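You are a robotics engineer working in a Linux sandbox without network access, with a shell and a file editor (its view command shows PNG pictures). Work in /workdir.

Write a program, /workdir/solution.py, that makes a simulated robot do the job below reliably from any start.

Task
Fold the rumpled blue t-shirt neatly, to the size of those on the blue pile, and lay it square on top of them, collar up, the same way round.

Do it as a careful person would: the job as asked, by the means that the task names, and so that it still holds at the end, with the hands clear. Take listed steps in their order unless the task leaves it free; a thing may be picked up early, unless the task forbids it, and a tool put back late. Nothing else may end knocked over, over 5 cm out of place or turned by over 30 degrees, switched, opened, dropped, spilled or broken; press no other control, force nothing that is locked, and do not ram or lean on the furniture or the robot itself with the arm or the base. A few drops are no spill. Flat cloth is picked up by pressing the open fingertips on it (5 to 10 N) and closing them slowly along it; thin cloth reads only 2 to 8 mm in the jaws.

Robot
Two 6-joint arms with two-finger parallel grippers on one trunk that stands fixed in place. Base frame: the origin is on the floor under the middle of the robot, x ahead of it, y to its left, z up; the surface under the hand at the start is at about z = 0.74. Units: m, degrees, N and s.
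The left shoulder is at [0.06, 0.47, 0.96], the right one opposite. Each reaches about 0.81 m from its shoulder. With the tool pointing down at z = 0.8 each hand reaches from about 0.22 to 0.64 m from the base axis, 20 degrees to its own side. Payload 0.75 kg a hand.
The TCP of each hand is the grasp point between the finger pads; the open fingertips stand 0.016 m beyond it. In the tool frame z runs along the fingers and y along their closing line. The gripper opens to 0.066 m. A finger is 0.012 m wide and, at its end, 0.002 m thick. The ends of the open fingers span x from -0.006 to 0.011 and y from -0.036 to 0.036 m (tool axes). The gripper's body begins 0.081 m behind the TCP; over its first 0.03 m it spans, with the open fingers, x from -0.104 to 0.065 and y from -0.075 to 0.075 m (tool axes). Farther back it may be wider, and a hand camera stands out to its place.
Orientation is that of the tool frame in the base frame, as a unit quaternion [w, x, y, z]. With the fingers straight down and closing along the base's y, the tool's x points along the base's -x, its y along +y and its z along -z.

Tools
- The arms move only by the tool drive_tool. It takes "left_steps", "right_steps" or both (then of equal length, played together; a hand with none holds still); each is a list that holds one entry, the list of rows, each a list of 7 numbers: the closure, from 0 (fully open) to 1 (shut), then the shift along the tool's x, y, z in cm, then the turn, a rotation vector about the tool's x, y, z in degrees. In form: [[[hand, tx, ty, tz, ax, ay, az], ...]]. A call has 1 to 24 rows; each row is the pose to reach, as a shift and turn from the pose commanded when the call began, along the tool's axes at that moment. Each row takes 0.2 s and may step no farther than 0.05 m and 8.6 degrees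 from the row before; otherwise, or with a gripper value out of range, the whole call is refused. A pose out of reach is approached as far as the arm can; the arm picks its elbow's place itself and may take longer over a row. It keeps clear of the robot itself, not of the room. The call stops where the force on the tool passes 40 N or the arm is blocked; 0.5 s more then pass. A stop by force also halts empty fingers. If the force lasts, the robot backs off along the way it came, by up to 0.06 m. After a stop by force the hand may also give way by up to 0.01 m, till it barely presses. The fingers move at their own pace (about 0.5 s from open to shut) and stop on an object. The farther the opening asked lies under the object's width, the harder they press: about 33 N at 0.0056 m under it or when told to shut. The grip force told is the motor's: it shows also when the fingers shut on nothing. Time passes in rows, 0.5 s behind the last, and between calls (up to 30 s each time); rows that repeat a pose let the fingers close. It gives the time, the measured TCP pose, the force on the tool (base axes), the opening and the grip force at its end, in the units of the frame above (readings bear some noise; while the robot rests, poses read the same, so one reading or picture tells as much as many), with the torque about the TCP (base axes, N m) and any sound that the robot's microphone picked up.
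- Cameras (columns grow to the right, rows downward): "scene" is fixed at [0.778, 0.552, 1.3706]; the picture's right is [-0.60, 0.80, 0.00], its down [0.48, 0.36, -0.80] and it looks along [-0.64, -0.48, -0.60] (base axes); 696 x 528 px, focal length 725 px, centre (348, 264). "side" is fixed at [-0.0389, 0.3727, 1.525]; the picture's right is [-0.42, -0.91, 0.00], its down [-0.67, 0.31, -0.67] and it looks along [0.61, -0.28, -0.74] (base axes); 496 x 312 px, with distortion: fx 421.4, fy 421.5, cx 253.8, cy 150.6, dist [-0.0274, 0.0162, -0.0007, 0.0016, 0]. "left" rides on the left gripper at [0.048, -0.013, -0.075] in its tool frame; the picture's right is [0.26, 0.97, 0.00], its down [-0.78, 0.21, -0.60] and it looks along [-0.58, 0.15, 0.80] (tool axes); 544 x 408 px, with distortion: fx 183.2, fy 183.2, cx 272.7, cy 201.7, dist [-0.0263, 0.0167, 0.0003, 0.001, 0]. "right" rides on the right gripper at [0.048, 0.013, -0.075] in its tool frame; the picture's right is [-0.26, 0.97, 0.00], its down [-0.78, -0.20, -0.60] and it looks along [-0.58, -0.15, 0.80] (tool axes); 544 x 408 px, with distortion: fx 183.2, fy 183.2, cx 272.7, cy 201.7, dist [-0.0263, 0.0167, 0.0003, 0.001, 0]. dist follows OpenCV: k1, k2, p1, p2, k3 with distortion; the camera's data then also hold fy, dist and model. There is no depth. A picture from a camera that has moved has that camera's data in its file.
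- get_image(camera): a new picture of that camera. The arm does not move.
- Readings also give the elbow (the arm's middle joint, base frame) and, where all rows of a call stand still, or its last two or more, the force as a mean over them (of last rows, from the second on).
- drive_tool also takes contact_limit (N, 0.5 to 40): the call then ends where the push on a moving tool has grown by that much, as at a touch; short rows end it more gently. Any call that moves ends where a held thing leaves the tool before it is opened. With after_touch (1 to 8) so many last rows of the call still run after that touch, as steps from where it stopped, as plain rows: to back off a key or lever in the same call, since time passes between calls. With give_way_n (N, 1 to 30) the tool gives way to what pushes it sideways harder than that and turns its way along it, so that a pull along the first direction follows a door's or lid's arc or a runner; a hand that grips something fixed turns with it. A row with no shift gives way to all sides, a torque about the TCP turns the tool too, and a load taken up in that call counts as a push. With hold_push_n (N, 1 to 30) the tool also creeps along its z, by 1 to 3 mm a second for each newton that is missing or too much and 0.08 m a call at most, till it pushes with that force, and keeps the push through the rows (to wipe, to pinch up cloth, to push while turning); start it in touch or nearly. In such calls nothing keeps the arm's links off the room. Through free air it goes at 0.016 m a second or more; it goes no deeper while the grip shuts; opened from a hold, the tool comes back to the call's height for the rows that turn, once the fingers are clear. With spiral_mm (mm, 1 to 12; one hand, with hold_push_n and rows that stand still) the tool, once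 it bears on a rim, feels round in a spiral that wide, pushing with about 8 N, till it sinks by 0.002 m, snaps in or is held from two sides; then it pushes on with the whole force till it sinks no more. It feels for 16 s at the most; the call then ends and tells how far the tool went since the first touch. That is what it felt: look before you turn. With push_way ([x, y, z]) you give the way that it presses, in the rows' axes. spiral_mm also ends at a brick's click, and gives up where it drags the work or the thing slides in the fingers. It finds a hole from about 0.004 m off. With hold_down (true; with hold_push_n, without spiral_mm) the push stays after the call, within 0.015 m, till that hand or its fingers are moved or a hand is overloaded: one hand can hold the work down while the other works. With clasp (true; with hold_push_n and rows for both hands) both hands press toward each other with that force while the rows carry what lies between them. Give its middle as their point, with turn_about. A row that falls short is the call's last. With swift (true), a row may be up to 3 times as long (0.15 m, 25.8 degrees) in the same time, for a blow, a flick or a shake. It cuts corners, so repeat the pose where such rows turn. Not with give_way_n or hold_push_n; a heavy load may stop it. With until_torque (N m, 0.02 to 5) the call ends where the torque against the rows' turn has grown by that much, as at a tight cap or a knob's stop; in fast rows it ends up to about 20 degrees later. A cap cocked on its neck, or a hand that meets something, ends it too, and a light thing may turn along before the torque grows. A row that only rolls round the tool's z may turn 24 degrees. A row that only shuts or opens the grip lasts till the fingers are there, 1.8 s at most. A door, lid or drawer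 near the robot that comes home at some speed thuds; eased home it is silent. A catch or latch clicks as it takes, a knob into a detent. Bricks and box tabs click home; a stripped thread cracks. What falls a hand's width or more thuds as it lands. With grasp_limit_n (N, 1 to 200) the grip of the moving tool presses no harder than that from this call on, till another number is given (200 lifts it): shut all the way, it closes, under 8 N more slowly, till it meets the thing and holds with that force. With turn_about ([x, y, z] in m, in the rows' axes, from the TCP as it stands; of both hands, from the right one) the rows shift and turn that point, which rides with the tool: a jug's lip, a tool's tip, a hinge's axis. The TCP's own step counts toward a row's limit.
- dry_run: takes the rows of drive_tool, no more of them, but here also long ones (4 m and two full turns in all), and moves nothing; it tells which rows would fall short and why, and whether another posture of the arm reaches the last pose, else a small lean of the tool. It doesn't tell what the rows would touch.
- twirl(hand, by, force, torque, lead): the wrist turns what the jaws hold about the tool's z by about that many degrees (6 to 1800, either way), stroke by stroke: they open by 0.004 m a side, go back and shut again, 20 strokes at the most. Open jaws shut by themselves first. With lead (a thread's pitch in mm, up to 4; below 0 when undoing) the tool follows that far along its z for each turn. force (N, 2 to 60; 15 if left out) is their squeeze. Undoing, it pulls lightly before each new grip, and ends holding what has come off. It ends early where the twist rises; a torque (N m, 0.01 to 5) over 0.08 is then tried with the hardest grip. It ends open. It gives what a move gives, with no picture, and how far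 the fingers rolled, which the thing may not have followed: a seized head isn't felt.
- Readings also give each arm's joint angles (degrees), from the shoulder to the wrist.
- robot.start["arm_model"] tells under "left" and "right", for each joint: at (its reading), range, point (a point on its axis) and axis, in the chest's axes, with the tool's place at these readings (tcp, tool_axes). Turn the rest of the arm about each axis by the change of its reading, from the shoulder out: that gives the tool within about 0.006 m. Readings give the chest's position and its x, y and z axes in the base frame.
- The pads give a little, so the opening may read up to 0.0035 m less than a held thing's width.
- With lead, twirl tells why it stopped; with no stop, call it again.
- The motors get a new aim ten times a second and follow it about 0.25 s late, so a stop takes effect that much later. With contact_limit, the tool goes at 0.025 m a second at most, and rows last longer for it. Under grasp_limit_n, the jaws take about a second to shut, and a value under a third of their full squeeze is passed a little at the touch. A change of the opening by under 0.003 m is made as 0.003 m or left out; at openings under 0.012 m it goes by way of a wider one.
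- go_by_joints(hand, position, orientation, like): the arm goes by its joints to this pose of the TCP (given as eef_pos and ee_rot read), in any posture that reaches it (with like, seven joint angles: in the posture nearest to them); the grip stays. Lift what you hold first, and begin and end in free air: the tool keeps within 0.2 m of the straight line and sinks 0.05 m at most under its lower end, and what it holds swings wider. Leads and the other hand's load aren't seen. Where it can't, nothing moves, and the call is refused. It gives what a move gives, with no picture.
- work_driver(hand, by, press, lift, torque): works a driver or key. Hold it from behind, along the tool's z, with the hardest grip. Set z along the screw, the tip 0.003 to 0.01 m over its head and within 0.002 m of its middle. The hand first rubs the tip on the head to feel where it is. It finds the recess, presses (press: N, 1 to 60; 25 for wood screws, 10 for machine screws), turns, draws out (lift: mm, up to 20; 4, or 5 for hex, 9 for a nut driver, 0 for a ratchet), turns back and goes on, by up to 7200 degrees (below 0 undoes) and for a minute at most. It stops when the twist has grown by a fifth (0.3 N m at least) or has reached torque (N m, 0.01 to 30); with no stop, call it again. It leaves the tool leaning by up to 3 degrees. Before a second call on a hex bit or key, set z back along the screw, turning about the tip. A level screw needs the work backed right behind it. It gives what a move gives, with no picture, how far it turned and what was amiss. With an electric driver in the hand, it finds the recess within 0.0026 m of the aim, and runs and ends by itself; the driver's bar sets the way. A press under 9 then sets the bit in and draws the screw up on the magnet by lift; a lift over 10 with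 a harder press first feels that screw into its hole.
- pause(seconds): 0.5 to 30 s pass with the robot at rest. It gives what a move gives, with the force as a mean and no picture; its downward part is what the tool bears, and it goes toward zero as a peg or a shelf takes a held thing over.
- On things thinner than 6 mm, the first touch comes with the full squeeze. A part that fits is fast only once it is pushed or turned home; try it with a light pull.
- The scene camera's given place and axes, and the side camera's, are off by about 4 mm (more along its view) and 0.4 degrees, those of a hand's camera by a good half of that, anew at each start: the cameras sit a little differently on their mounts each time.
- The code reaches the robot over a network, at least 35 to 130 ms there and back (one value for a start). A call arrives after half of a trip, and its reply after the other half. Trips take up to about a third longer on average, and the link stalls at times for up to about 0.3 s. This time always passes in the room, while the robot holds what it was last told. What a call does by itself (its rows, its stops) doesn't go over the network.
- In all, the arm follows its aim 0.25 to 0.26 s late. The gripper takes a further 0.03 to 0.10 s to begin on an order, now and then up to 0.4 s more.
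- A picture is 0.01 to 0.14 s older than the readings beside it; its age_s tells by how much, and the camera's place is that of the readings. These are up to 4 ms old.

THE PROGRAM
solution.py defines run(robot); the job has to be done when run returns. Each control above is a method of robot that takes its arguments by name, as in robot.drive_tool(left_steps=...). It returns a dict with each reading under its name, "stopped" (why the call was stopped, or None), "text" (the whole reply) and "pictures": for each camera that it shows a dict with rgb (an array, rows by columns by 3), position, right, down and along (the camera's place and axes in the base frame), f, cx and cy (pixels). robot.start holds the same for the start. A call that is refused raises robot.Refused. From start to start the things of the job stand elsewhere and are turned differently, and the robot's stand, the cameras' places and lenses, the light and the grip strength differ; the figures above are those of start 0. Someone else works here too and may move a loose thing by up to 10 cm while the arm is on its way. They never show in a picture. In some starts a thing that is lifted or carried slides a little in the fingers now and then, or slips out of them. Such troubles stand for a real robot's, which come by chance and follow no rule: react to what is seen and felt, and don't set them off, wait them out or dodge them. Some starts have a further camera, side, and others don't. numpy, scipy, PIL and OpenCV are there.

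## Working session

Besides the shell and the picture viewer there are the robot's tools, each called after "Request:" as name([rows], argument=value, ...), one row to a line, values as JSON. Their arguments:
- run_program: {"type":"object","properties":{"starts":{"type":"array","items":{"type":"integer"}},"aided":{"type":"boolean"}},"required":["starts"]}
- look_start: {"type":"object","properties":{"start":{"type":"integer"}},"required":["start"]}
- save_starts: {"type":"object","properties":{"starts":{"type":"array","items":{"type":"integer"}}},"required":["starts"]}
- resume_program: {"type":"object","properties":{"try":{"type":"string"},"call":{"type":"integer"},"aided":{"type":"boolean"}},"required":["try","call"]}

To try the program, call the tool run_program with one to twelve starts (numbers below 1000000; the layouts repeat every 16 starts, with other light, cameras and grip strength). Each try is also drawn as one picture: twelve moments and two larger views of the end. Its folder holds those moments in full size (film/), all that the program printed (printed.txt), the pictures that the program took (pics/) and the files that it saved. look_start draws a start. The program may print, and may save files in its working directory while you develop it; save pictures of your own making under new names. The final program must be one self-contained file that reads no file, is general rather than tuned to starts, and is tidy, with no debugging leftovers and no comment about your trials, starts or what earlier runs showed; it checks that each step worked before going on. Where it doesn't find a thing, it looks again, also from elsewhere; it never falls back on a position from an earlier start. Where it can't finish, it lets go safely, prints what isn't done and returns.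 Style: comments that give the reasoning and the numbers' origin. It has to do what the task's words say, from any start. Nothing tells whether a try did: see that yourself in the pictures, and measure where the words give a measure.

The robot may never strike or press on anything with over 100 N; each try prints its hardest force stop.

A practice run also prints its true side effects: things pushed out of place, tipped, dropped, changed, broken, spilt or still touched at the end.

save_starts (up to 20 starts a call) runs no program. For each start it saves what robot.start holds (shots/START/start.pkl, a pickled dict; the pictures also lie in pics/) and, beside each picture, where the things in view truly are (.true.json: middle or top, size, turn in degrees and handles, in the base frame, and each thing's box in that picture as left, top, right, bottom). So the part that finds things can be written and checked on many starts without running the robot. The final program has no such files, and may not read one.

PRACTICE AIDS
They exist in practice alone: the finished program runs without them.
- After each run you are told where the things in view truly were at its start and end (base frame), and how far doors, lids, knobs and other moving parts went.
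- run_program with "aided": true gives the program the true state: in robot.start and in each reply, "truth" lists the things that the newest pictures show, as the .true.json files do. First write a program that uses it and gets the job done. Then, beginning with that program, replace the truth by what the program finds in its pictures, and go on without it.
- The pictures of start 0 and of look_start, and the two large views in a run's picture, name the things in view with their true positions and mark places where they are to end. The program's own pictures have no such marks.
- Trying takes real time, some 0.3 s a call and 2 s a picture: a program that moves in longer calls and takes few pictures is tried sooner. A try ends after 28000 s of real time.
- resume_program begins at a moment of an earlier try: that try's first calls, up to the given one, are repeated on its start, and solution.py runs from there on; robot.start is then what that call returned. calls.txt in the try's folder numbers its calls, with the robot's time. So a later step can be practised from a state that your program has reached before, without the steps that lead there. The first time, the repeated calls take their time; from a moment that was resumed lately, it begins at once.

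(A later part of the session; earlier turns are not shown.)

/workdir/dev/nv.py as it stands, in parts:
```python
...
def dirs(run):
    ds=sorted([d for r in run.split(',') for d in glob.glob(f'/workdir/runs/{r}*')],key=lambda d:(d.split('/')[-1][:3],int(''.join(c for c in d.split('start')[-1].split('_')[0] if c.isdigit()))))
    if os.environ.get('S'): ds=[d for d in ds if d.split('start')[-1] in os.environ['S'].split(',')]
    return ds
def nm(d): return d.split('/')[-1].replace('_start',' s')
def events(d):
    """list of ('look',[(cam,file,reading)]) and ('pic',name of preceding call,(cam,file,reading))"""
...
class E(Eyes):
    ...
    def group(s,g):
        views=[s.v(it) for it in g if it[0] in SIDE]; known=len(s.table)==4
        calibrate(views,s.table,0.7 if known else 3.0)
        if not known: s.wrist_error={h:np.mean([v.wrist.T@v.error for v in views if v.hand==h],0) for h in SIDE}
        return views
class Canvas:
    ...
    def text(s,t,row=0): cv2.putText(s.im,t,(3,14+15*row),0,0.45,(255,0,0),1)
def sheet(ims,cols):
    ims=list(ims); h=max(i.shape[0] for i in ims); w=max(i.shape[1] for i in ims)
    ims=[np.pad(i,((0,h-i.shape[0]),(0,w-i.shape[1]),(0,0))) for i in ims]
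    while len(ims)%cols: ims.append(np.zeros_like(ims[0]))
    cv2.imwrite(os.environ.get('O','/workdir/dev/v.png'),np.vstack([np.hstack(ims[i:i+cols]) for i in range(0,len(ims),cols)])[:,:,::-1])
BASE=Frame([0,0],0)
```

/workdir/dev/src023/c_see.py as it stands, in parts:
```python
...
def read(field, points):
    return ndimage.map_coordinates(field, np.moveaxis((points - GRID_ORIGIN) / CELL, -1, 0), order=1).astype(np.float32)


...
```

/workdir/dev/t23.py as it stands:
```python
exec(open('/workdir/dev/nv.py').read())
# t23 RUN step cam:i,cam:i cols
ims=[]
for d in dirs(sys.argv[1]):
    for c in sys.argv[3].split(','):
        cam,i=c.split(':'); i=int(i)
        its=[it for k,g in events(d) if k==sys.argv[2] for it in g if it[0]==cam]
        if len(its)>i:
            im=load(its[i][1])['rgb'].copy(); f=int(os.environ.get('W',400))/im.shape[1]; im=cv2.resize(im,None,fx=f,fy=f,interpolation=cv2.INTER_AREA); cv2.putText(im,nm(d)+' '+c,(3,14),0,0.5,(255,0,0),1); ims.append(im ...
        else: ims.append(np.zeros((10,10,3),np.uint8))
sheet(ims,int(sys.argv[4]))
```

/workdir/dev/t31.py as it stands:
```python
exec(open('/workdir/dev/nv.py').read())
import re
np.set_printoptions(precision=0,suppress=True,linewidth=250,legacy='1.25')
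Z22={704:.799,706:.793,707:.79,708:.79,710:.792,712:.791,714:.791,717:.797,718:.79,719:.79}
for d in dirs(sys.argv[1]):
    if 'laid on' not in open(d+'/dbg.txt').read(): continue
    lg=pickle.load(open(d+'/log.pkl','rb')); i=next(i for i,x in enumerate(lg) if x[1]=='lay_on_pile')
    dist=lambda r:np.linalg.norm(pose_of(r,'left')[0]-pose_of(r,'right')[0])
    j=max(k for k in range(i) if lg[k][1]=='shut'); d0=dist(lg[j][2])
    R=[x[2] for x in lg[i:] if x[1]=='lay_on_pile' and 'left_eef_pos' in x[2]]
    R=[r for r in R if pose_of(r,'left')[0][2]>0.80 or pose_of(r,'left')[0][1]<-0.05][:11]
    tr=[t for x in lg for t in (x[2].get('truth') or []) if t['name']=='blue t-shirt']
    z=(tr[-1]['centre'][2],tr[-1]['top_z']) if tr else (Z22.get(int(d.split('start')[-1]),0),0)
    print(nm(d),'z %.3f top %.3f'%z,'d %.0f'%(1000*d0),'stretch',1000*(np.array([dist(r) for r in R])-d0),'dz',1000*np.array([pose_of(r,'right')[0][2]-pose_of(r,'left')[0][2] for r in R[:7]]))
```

```bash
cd /workdir; for s in 800 801 803 804 805 807 809 810 811 812 813 814; do echo == $s; grep -E "^(span|stack|SETB|laid|pack)" runs/023_start$s/dbg.txt | sed 1d | cut -c1-150; grep "^pinch" runs/023_start$s/dbg.txt | tail -2;  done; python dev/stk.py 023 4; python dev/t31.py 023
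```

```text
== 800
pack foot [0.3   0.264] 2.0 0.84712917 width 0.479 collar [ 0.333 -0.005] -3.5 clear 0.30309343 hem 0.026 0.023 foot [0.005, 0.001, -0.006, 0.001, 0.0
pack foot [0.3   0.265] 2.0 0.8514173 width 0.48 collar [ 0.332 -0.007] -4.0 clear 0.31369457 hem 0.027 0.025 foot [0.004, 0.001, -0.006, 0.001, 0.001
pack foot [0.343 0.204] -21.5 0.90424675 width 0.481 collar [ 0.346 -0.01 ] -3.0 clear 0.49034417 hem 0.015 0.017 foot [0.006, -0.003, -0.0, -0.0, 0.0
span 0.307 L 0.346 hem 0.015 gap 0.058 c -0.014 hangs 1
laid on [ 0.441 -0.326] -78.594
stack [-0.019  0.026] -1.5 0.5758897 overhang 0.015
stack [-0.006  0.003] -2.0 0.5656409 overhang 0.009
pinch right [ 0.59  -0.032] shift [0.006 0.008] agree 0.99459
pinch left [0.295 0.062] shift [ 0.016 -0.006] agree 0.9896348
== 801
pack foot [0.331 0.227] -1.5 0.94298106 width 0.483 collar [0.353 0.021] 5.5 clear 0.33512452 hem -0.029 -0.007 foot [0.001, 0.001, -0.001, -0.002, 0.
pack foot [0.331 0.228] -1.5 0.9444173 width 0.484 collar [0.353 0.019] 5.0 clear 0.3526069 hem -0.029 -0.007 foot [0.001, 0.001, -0.001, 0.0, 0.004]
pack foot [0.357 0.182] -20.5 0.9689281 width 0.49 collar [0.36  0.016] 2.0 clear 0.41289544 hem -0.024 -0.001 foot [0.001, 0.001, 0.001, -0.001, 0.00
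span 0.324 L 0.36 hem -0.024 gap 0.066 c -0.021 hangs 1
laid on [ 0.456 -0.312] -72.332
stack [0.012 0.005] -1.5 0.72034204 overhang 0.019
stack [0.02  0.003] 1.5 0.80820936 overhang 0.025
pinch right [ 0.616 -0.027] shift [-0.016 -0.02 ] agree 0.93268293
pinch left [0.32  0.064] shift [ 0.002 -0.004] agree 0.99851453
== 803
pack foot [0.286 0.264] 0.0 0.9356355 width 0.484 collar [0.357 0.018] 0.0 clear 0.36698756 hem -0.018 -0.001 foot [0.002, 0.002, -0.002, -0.002, 0.00
pack foot [0.287 0.264] 0.0 0.926038 width 0.486 collar [0.355 0.018] -0.5 clear 0.3532027 hem -0.016 -0.0 foot [0.001, 0.001, -0.003, -0.003, 0.005]
pack foot [0.342 0.21 ] -22.5 0.9423934 width 0.486 collar [0.364 0.021] 2.0 clear 0.34610045 hem -0.03 0.004 foot [0.002, 0.001, 0.001, 0.0, 0.002]
span 0.309 L 0.364 hem -0.03 gap 0.066 c -0.023 hangs 1
laid on [ 0.431 -0.317] -79.724
stack [ 0.022 -0.01 ] 0.0 0.6621313 overhang 0.022
stack [ 0.022 -0.014] -0.5 0.7322091 overhang 0.021
pinch right [ 0.593 -0.003] shift [-0. -0.] agree 0.97988313
pinch left [0.303 0.097] shift [ 0.01  -0.004] agree 0.9760869
== 804
pack foot [0.291 0.262] -1.0 0.9286977 width 0.482 collar [0.357 0.016] 1.0 clear 0.48452708 hem -0.021 -0.003 foot [0.002, 0.001, 0.001, 0.002, 0.001
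pack foot [0.29  0.262] -1.0 0.9237881 width 0.482 collar [0.357 0.016] 1.0 clear 0.48503765 hem -0.022 -0.003 foot [0.002, 0.001, -0.001, 0.004, -0.0
pack foot [0.345 0.216] -23.0 0.9513369 width 0.49 collar [0.362 0.024] 2.5 clear 0.4947218 hem -0.027 -0.001 foot [-0.001, -0.001, 0.0, -0.001, 0.001
span 0.316 L 0.362 hem -0.027 gap 0.066 c -0.022 hangs 1
laid on [ 0.435 -0.32 ] -79.812
stack [ 0.006 -0.   ] 3.0 0.6572225 overhang 0.015
stack [ 0.019 -0.021] 1.5 0.7503311 overhang 0.022
pinch right [0.597 0.003] shift [-0.002 -0.   ] agree 0.9602062
pinch left [0.306 0.107] shift [ 0.008 -0.   ] agree 0.9796702
== 805
pack foot [0.294 0.272] 0.5 0.95588464 width 0.494 collar [ 0.369 -0.007] -2.5 clear 0.09029168 hem -0.017 -0.02 foot [0.002, 0.001, 0.0, 0.001, 0.002
pack foot [0.294 0.271] 0.5 0.95622444 width 0.494 collar [ 0.371 -0.009] -3.5 clear 0.09825242 hem -0.016 -0.02 foot [0.002, 0.001, 0.0, 0.003, 0.002
pack foot [0.34 0.21] -22.0 0.9537972 width 0.493 collar [0.359 0.004] 0.0 clear 0.40267143 hem -0.008 0.003 foot [0.003, -0.001, -0.002, 0.001, 0.001
span 0.32 L 0.359 hem -0.008 gap 0.05 c -0.014 hangs 1
laid on [ 0.428 -0.33 ] -74.507
stack [0.012 0.011] -2.0 0.6251004 overhang 0.009
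stack [ 0.013 -0.001] -3.5 0.6762008 overhang 0.01
pinch right [ 0.599 -0.021] shift [-0.006 -0.   ] agree 0.96202475
pinch left [0.297 0.08 ] shift [ 0.006 -0.002] agree 0.9683264
== 807
pack foot [0.292 0.256] 2.0 0.91372097 width 0.477 collar [0.375 0.011] 2.5 clear 0.12556663 hem -0.052 -0.033 foot [0.003, 0.0, -0.0, 0.001, 0.002]
pack foot [0.292 0.257] 2.0 0.9152131 width 0.476 collar [ 0.318 -0.011] -6.0 clear 0.12340976 hem 0.032 0.037 foot [0.003, 0.0, -0.0, 0.001, 0.002]
pack foot [0.345 0.206] -21.0 0.9274562 width 0.477 collar [0.361 0.008] 1.0 clear 0.30862126 hem -0.025 -0.008 foot [-0.001, -0.0, -0.002, -0.001, 0.
span 0.308 L 0.361 hem -0.025 gap 0.058 c -0.022 hangs 1
laid on [ 0.428 -0.324] -80.594
stack [-0.011  0.007] 3.0 0.6198001 overhang 0.035
stack [ 0.01 -0.01] -2.5 0.6072241 overhang 0.028
pinch right [ 0.597 -0.012] shift [0.004 0.008] agree 0.9664279
pinch left [0.304 0.081] shift [ 0.01 -0.  ] agree 0.9978498
== 809
pack foot [0.291 0.262] 0.5 0.9634561 width 0.491 collar [0.351 0.008] -1.0 clear 0.34238285 hem -0.014 -0.003 foot [0.001, 0.0, 0.001, -0.0, -0.001]
pack foot [0.291 0.261] 0.5 0.9650004 width 0.492 collar [0.349 0.01 ] -1.0 clear 0.35820898 hem -0.012 -0.0 foot [0.001, 0.0, -0.001, 0.0, -0.001]
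pack foot [0.346 0.211] -20.5 0.9515053 width 0.487 collar [0.357 0.01 ] 0.0 clear 0.48606962 hem -0.015 0.002 foot [0.003, -0.001, -0.001, -0.0, -0.0
span 0.331 L 0.357 hem -0.015 gap 0.057 c -0.018 hangs 1
laid on [ 0.434 -0.342] -75.268
stack [-0.01  -0.007] 1.0 0.5458542 overhang 0.074
stack [-0.008 -0.002] 0.0 0.5795266 overhang 0.048
pinch right [ 0.605 -0.004] shift [-0.008 -0.02 ] agree 0.9517236
pinch left [0.307 0.086] shift [ 0.004 -0.   ] agree 0.9995949
== 810
pack foot [0.324 0.217] 0.5 0.9165431 width 0.481 collar [0.368 0.017] 2.0 clear 0.12505674 hem -0.015 -0.015 foot [-0.0, 0.001, -0.002, 0.001, 0.004]
pack foot [0.324 0.217] 0.5 0.9220997 width 0.48 collar [0.368 0.015] 1.5 clear 0.12085178 hem -0.014 -0.014 foot [-0.0, -0.001, -0.0, 0.001, 0.004]
pack foot [0.369 0.194] -19.5 0.86157674 width 0.465 collar [ 0.371 -0.01 ] -1.0 clear 0.33004367 hem -0.037 -0.005 foot [0.003, -0.001, 0.0, -0.002, 
span 0.318 L 0.371 hem -0.037 gap 0.066 c -0.03 hangs 1
laid on [ 0.445 -0.321] -81.986
stack [-0.014  0.02 ] 0.0 0.7616121 overhang 0.013
stack [0.003 0.011] 2.0 0.79800004 overhang 0.009
pinch right [ 0.617 -0.032] shift [ 0.016 -0.   ] agree 0.9879592
pinch left [0.325 0.05 ] shift [ 0.01  -0.004] agree 0.99845356
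== 811
pack foot [0.296 0.268] 0.5 0.8716095 width 0.481 collar [0.376 0.015] 2.5 clear 0.15035412 hem -0.056 -0.034 foot [-0.004, -0.001, 0.006, -0.001, 0.0
pack foot [0.296 0.268] 0.5 0.8748415 width 0.481 collar [0.376 0.015] 2.5 clear 0.16689233 hem -0.056 -0.034 foot [-0.004, -0.001, 0.006, -0.001, 0.0
pack foot [0.345 0.202] -20.5 0.95347124 width 0.488 collar [0.355 0.006] -0.5 clear 0.47726318 hem -0.004 0.0 foot [-0.0, -0.001, -0.002, -0.001, 0.0
span 0.317 L 0.355 hem -0.004 gap 0.05 c -0.013 hangs 1
laid on [ 0.434 -0.323] -70.985
stack [-0.008  0.008] 0.5 0.52586484 overhang 0.015
stack [0.002 0.001] -2.0 0.6513857 overhang 0.012
pinch right [ 0.61  -0.019] shift [-0.006  0.016] agree 0.95059246
pinch left [0.305 0.074] shift [0.006 0.002] agree 0.96886075
== 812
pack foot [0.329 0.217] 1.0 0.8429078 width 0.48 collar [0.357 0.002] 2.0 clear 0.13164082 hem -0.003 0.004 foot [0.007, 0.001, -0.003, 0.001, 0.003]
pack foot [0.329 0.217] 1.0 0.8472789 width 0.48 collar [0.357 0.002] 2.0 clear 0.13866656 hem -0.005 0.003 foot [0.005, -0.0, -0.003, 0.001, 0.002]
pack foot [0.353 0.187] -19.5 0.89780194 width 0.476 collar [ 0.341 -0.002] -1.0 clear 0.37719873 hem 0.024 0.029 foot [0.001, -0.001, 0.001, 0.001, -
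span 0.334 L 0.341 hem 0.024 gap 0.066 c -0.011 hangs 1
laid on [ 0.457 -0.313] -78.181
stack [-0.01   0.019] -1.0 0.73272103 overhang 0.018
stack [-0.004  0.001] 2.0 0.6694114 overhang 0.009
pinch right [ 0.609 -0.034] shift [ 0.012 -0.004] agree 0.9946286
pinch left [0.314 0.05 ] shift [ 0.002 -0.002] agree 0.964403
== 813
pack foot [0.335 0.214] 0.5 0.94359034 width 0.482 collar [0.372 0.025] 2.5 clear 0.13804607 hem -0.047 -0.036 foot [0.001, 0.003, -0.001, 0.0, 0.004]
pack foot [0.335 0.214] 0.5 0.937478 width 0.483 collar [0.37  0.025] 2.5 clear 0.14510976 hem -0.043 -0.035 foot [-0.001, 0.002, -0.001, -0.0, 0.003]
pack foot [0.367 0.19 ] -21.5 0.94999796 width 0.491 collar [0.369 0.01 ] 0.0 clear 0.37996322 hem -0.036 0.003 foot [0.003, -0.002, -0.002, 0.0, 0.0]
span 0.303 L 0.369 hem -0.036 gap 0.066 c -0.028 hangs 1
laid on [ 0.453 -0.315] -80.442
stack [0.008 0.005] -2.0 0.5760427 overhang 0.02
stack [ 0.012 -0.018] 0.5 0.74059445 overhang 0.022
pinch right [ 0.615 -0.027] shift [-0.    -0.004] agree 0.9596364
pinch left [0.327 0.066] shift [ 0.014 -0.008] agree 0.999582
== 814
pack foot [0.323 0.214] 0.0 0.8223139 width 0.475 collar [0.343 0.012] 0.0 clear 0.28624657 hem -0.0 0.006 foot [-0.005, -0.001, 0.005, -0.001, 0.001]
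pack foot [0.323 0.213] 0.0 0.825128 width 0.476 collar [0.343 0.014] 0.5 clear 0.28799006 hem -0.001 0.005 foot [-0.007, 0.001, 0.005, -0.001, 0.001]
pack foot [0.357 0.194] -21.5 0.92648566 width 0.484 collar [0.363 0.001] -1.0 clear 0.46784335 hem -0.011 -0.001 foot [0.0, 0.0, 0.001, -0.002, 0.001
span 0.332 L 0.363 hem -0.011 gap 0.05 c -0.018 hangs 1
laid on [ 0.452 -0.328] -75.942
stack [-0.002  0.007] -2.0 0.5864576 overhang 0.073
stack [-0.     0.012] 0.0 0.59649587 overhang 0.056
pinch right [ 0.616 -0.036] shift [ 0.006 -0.008] agree 0.97936565
pinch left [0.312 0.063] shift [ 0.01  -0.002] agree 0.99990475
023 s800 z 0.000 top 0.000 d 287 stretch [ 3. 12. 12. 12. 20. 19. 18. 19. 21. 16.  5.] dz [-6. 12. 11. 14. -3. -1. -3.]
023 s801 z 0.000 top 0.000 d 304 stretch [ 4. 12. 11. 13. 18. 19. 18. 19. 21. 17.  3.] dz [-10.  10.  11.  13.  -4.  -6.   1.]
023 s803 z 0.000 top 0.000 d 289 stretch [ 7.  9. 10. 10. 19. 17. 18. 19. 20. 17.  3.] dz [-11.  12.  12.  14.  -6.   1.  -1.]
023 s804 z 0.000 top 0.000 d 296 stretch [ 8. 15. 15. 16. 18. 19. 18. 20. 21. 14.  1.] dz [-6.  6.  6. 13. -4. -1.  0.]
023 s805 z 0.000 top 0.000 d 300 stretch [ 9. 13. 13. 12. 21. 20. 21. 19. 19. 15.  1.] dz [ -9.  14.  12.  21. -11.  -2.  -3.]
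023 s807 z 0.000 top 0.000 d 288 stretch [ 5. 13. 14. 16. 17. 18. 17. 20. 23. 18.  3.] dz [-7. 10. 10.  6.  5. -5.  4.]
023 s809 z 0.000 top 0.000 d 311 stretch [ 5.  9.  8. 10. 19. 20. 18. 20. 23. 17.  4.] dz [-5. 16. 15. 21. -6. -3. -3.]
023 s810 z 0.000 top 0.000 d 298 stretch [ 9. 12. 11. 12. 20. 17. 17. 20. 24. 19.  3.] dz [-8.  9.  8. 10. -8.  6. -0.]
023 s811 z 0.000 top 0.000 d 297 stretch [10. 17. 17. 16. 24. 19. 21. 17. 19. 13.  4.] dz [-13.   9.   8.  16.  -6.  -5.   6.]
023 s812 z 0.000 top 0.000 d 314 stretch [-5.  4.  5.  5. 12. 11.  8. 14. 31. 29. 17.] dz [-6. 13. 13. 13.  1. -1. -5.]
023 s813 z 0.000 top 0.000 d 283 stretch [ 7. 12. 12. 13. 16. 19. 19. 20. 22. 18.  5.] dz [-8.  5.  6. 14. -2. -1. -0.]
023 s814 z 0.000 top 0.000 d 312 stretch [-1.  6.  6.  8. 16. 17. 13. 20. 24. 23.  7.] dz [-10.  20.  19.  14.  -8.   6.  -1.]
```

View /workdir/dev/v.png

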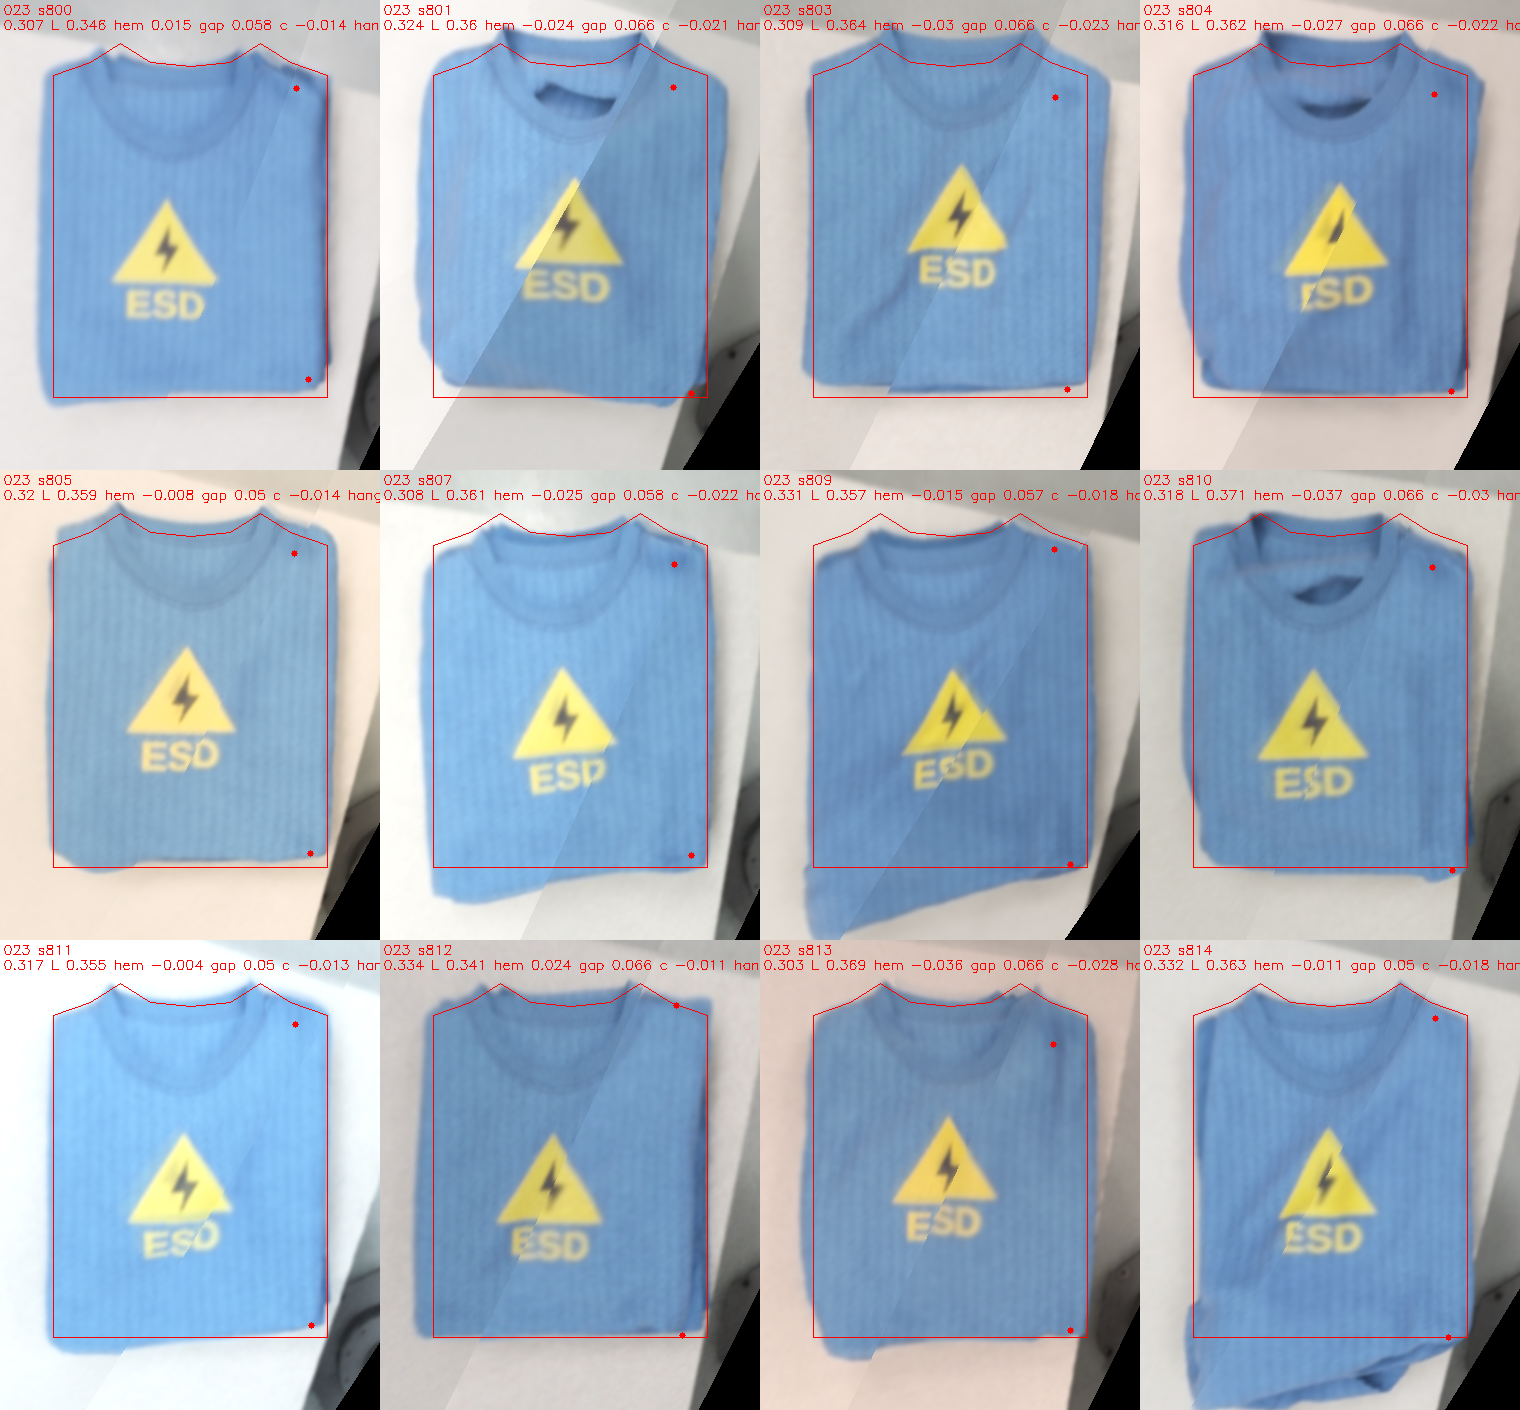

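```bash
cd /workdir; W=460 python dev/t23.py 023 lay_on_pile left:0 4; cp dev/v.png dev/v1.png; O=dev/v2.png W=460 python dev/t23.py 023 fold_in_half left:0 4; for s in 800 801 803 804 805 807 809 810 811 812 813 814; do grep -o "real=[0-9]*" runs/023_start$s/dbg.txt | tail -1; done | tr '\n' ' '; python - <<'E'
import re,collections
for s in (800,810):
    t=open(f'/workdir/runs/023_start{s}/dbg.txt').read(); p=0;pt=0; c=collections.Counter(); ct=collections.Counter()
    for n,name,tt,r in re.findall(r'\[(\d+) (\w+) t=(\S+) real=(\d+)\]',t):
        c[name]+=int(r)-p; p=int(r); ct[name]+=float(tt)-pt; pt=float(tt)
    print(s,{k:(v,round(ct[k])) for k,v in c.items()})
E
```

```text
real=3651 real=3714 real=3745 real=3640 real=3509 real=3737 real=4087 real=4158 real=3705 real=3684 real=3787 real=3779 800 {'look': (178, 67), 'pinch': (316, 32), 'shut': (846, 38), 'spread_out': (231, 13), 'release': (201, 10), 'fold_in_half': (330, 21), 'push': (449, 92), 'hang_by_foot': (496, 17), 'lay_on_pile': (604, 33)}
810 {'look': (224, 82), 'pinch': (392, 32), 'shut': (973, 34), 'spread_out': (266, 14), 'release': (237, 12), 'fold_in_half': (341, 21), 'push': (619, 128), 'hang_by_foot': (480, 17), 'lay_on_pile': (626, 33)}
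```

View /workdir/dev/v1.png

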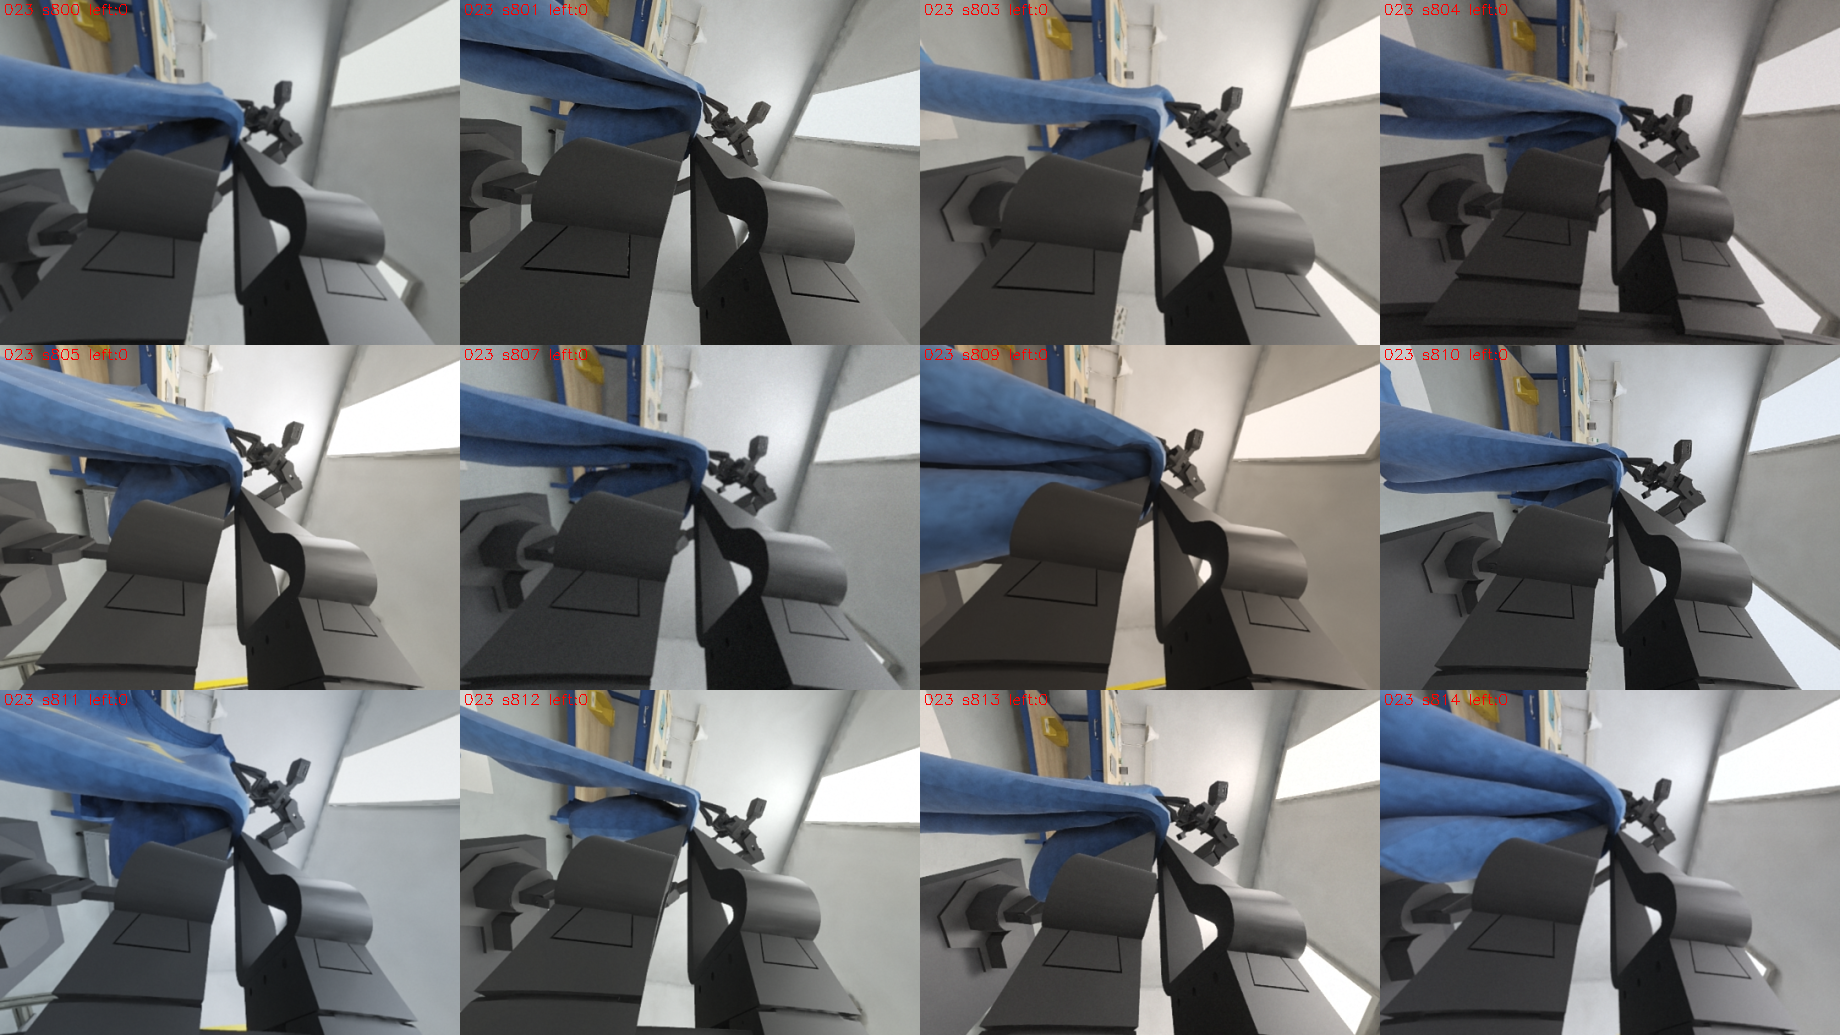

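View /workdir/dev/v2.png

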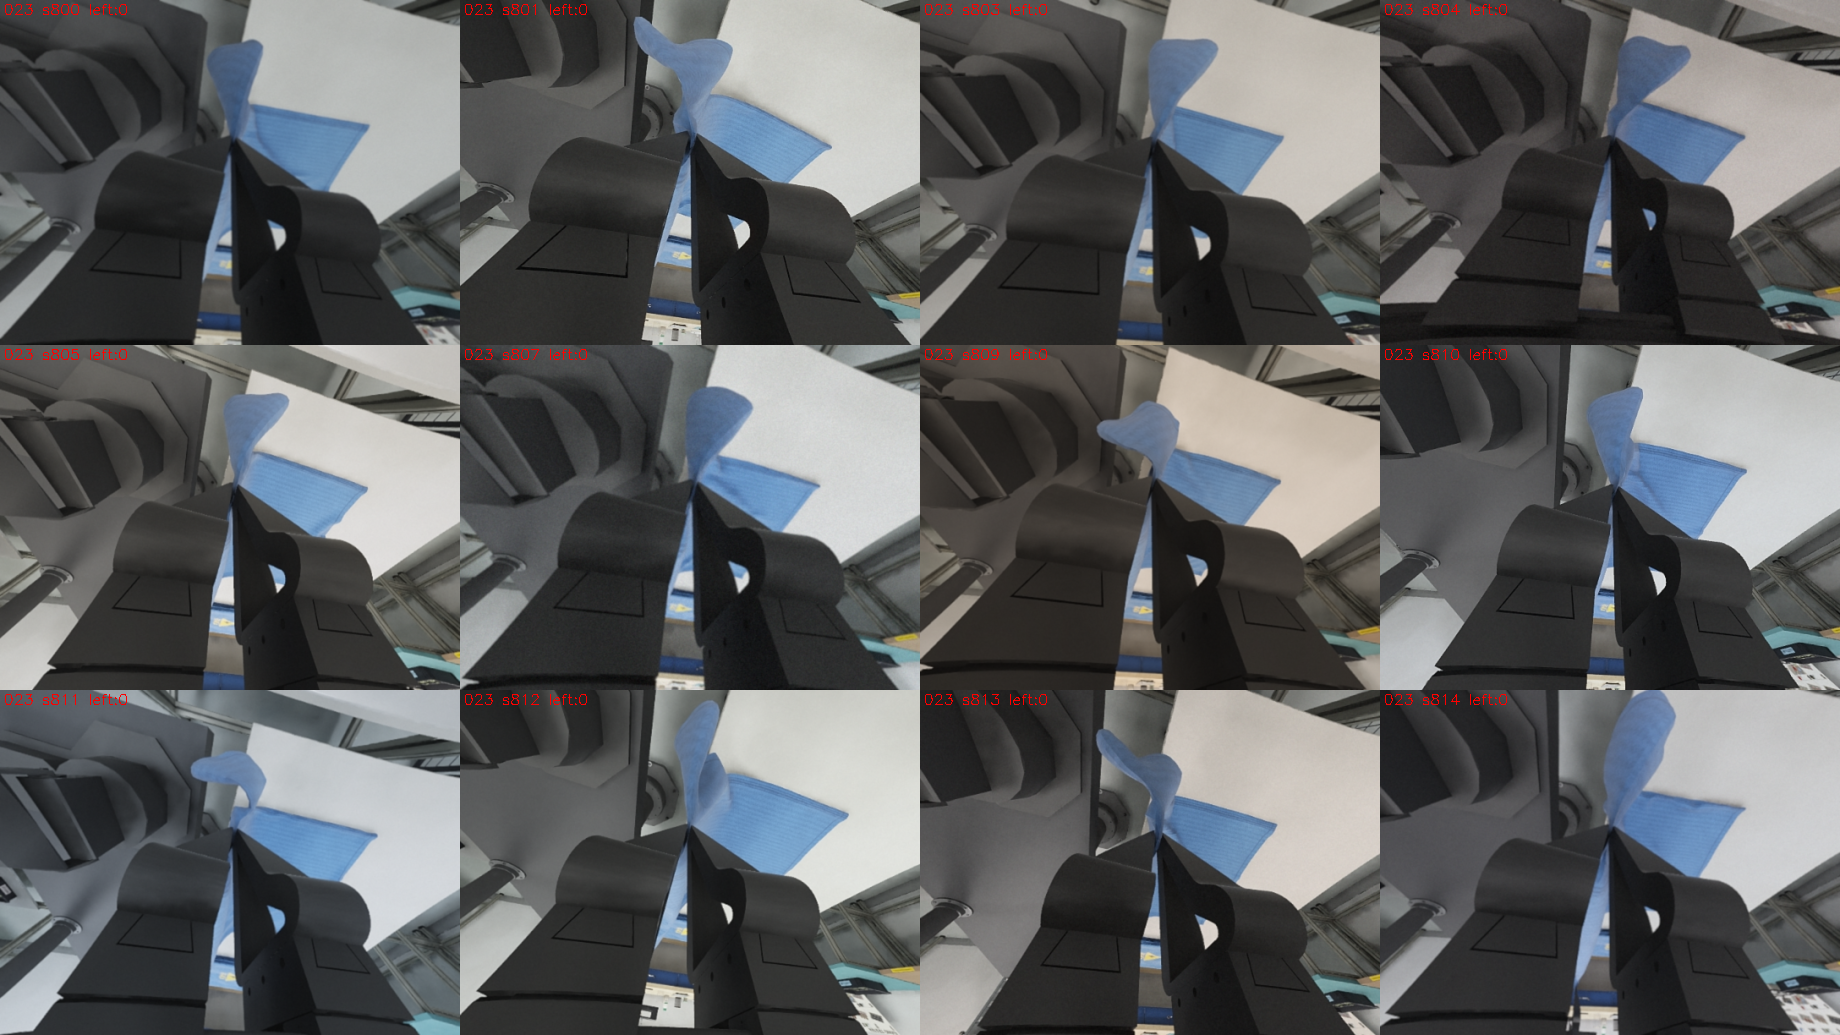

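```bash
cd /workdir; cat > dev/t33.py <<'E'
exec(open('/workdir/dev/nv.py').read())
def say(*a): pass
ims=[]
for d in dirs(sys.argv[1]):
    L=[g for k,g in events(d) if k=='look' and g]; e=E(); e.group(L[0])
    if len(L)<3: continue
    V=e.group(L[2][:4]); cv=Canvas(V,0.745,BASE,(0.25,0.70),(-0.16,0.62),0.0017); cv.text(nm(d)); ims.append(cv.im)
sheet(ims,4)
E
python dev/t33.py 023 & O=dev/v2.png W=400 python dev/t23.py 023 fold_in_half scene:0 4; wait
```

```text
(no output)
```

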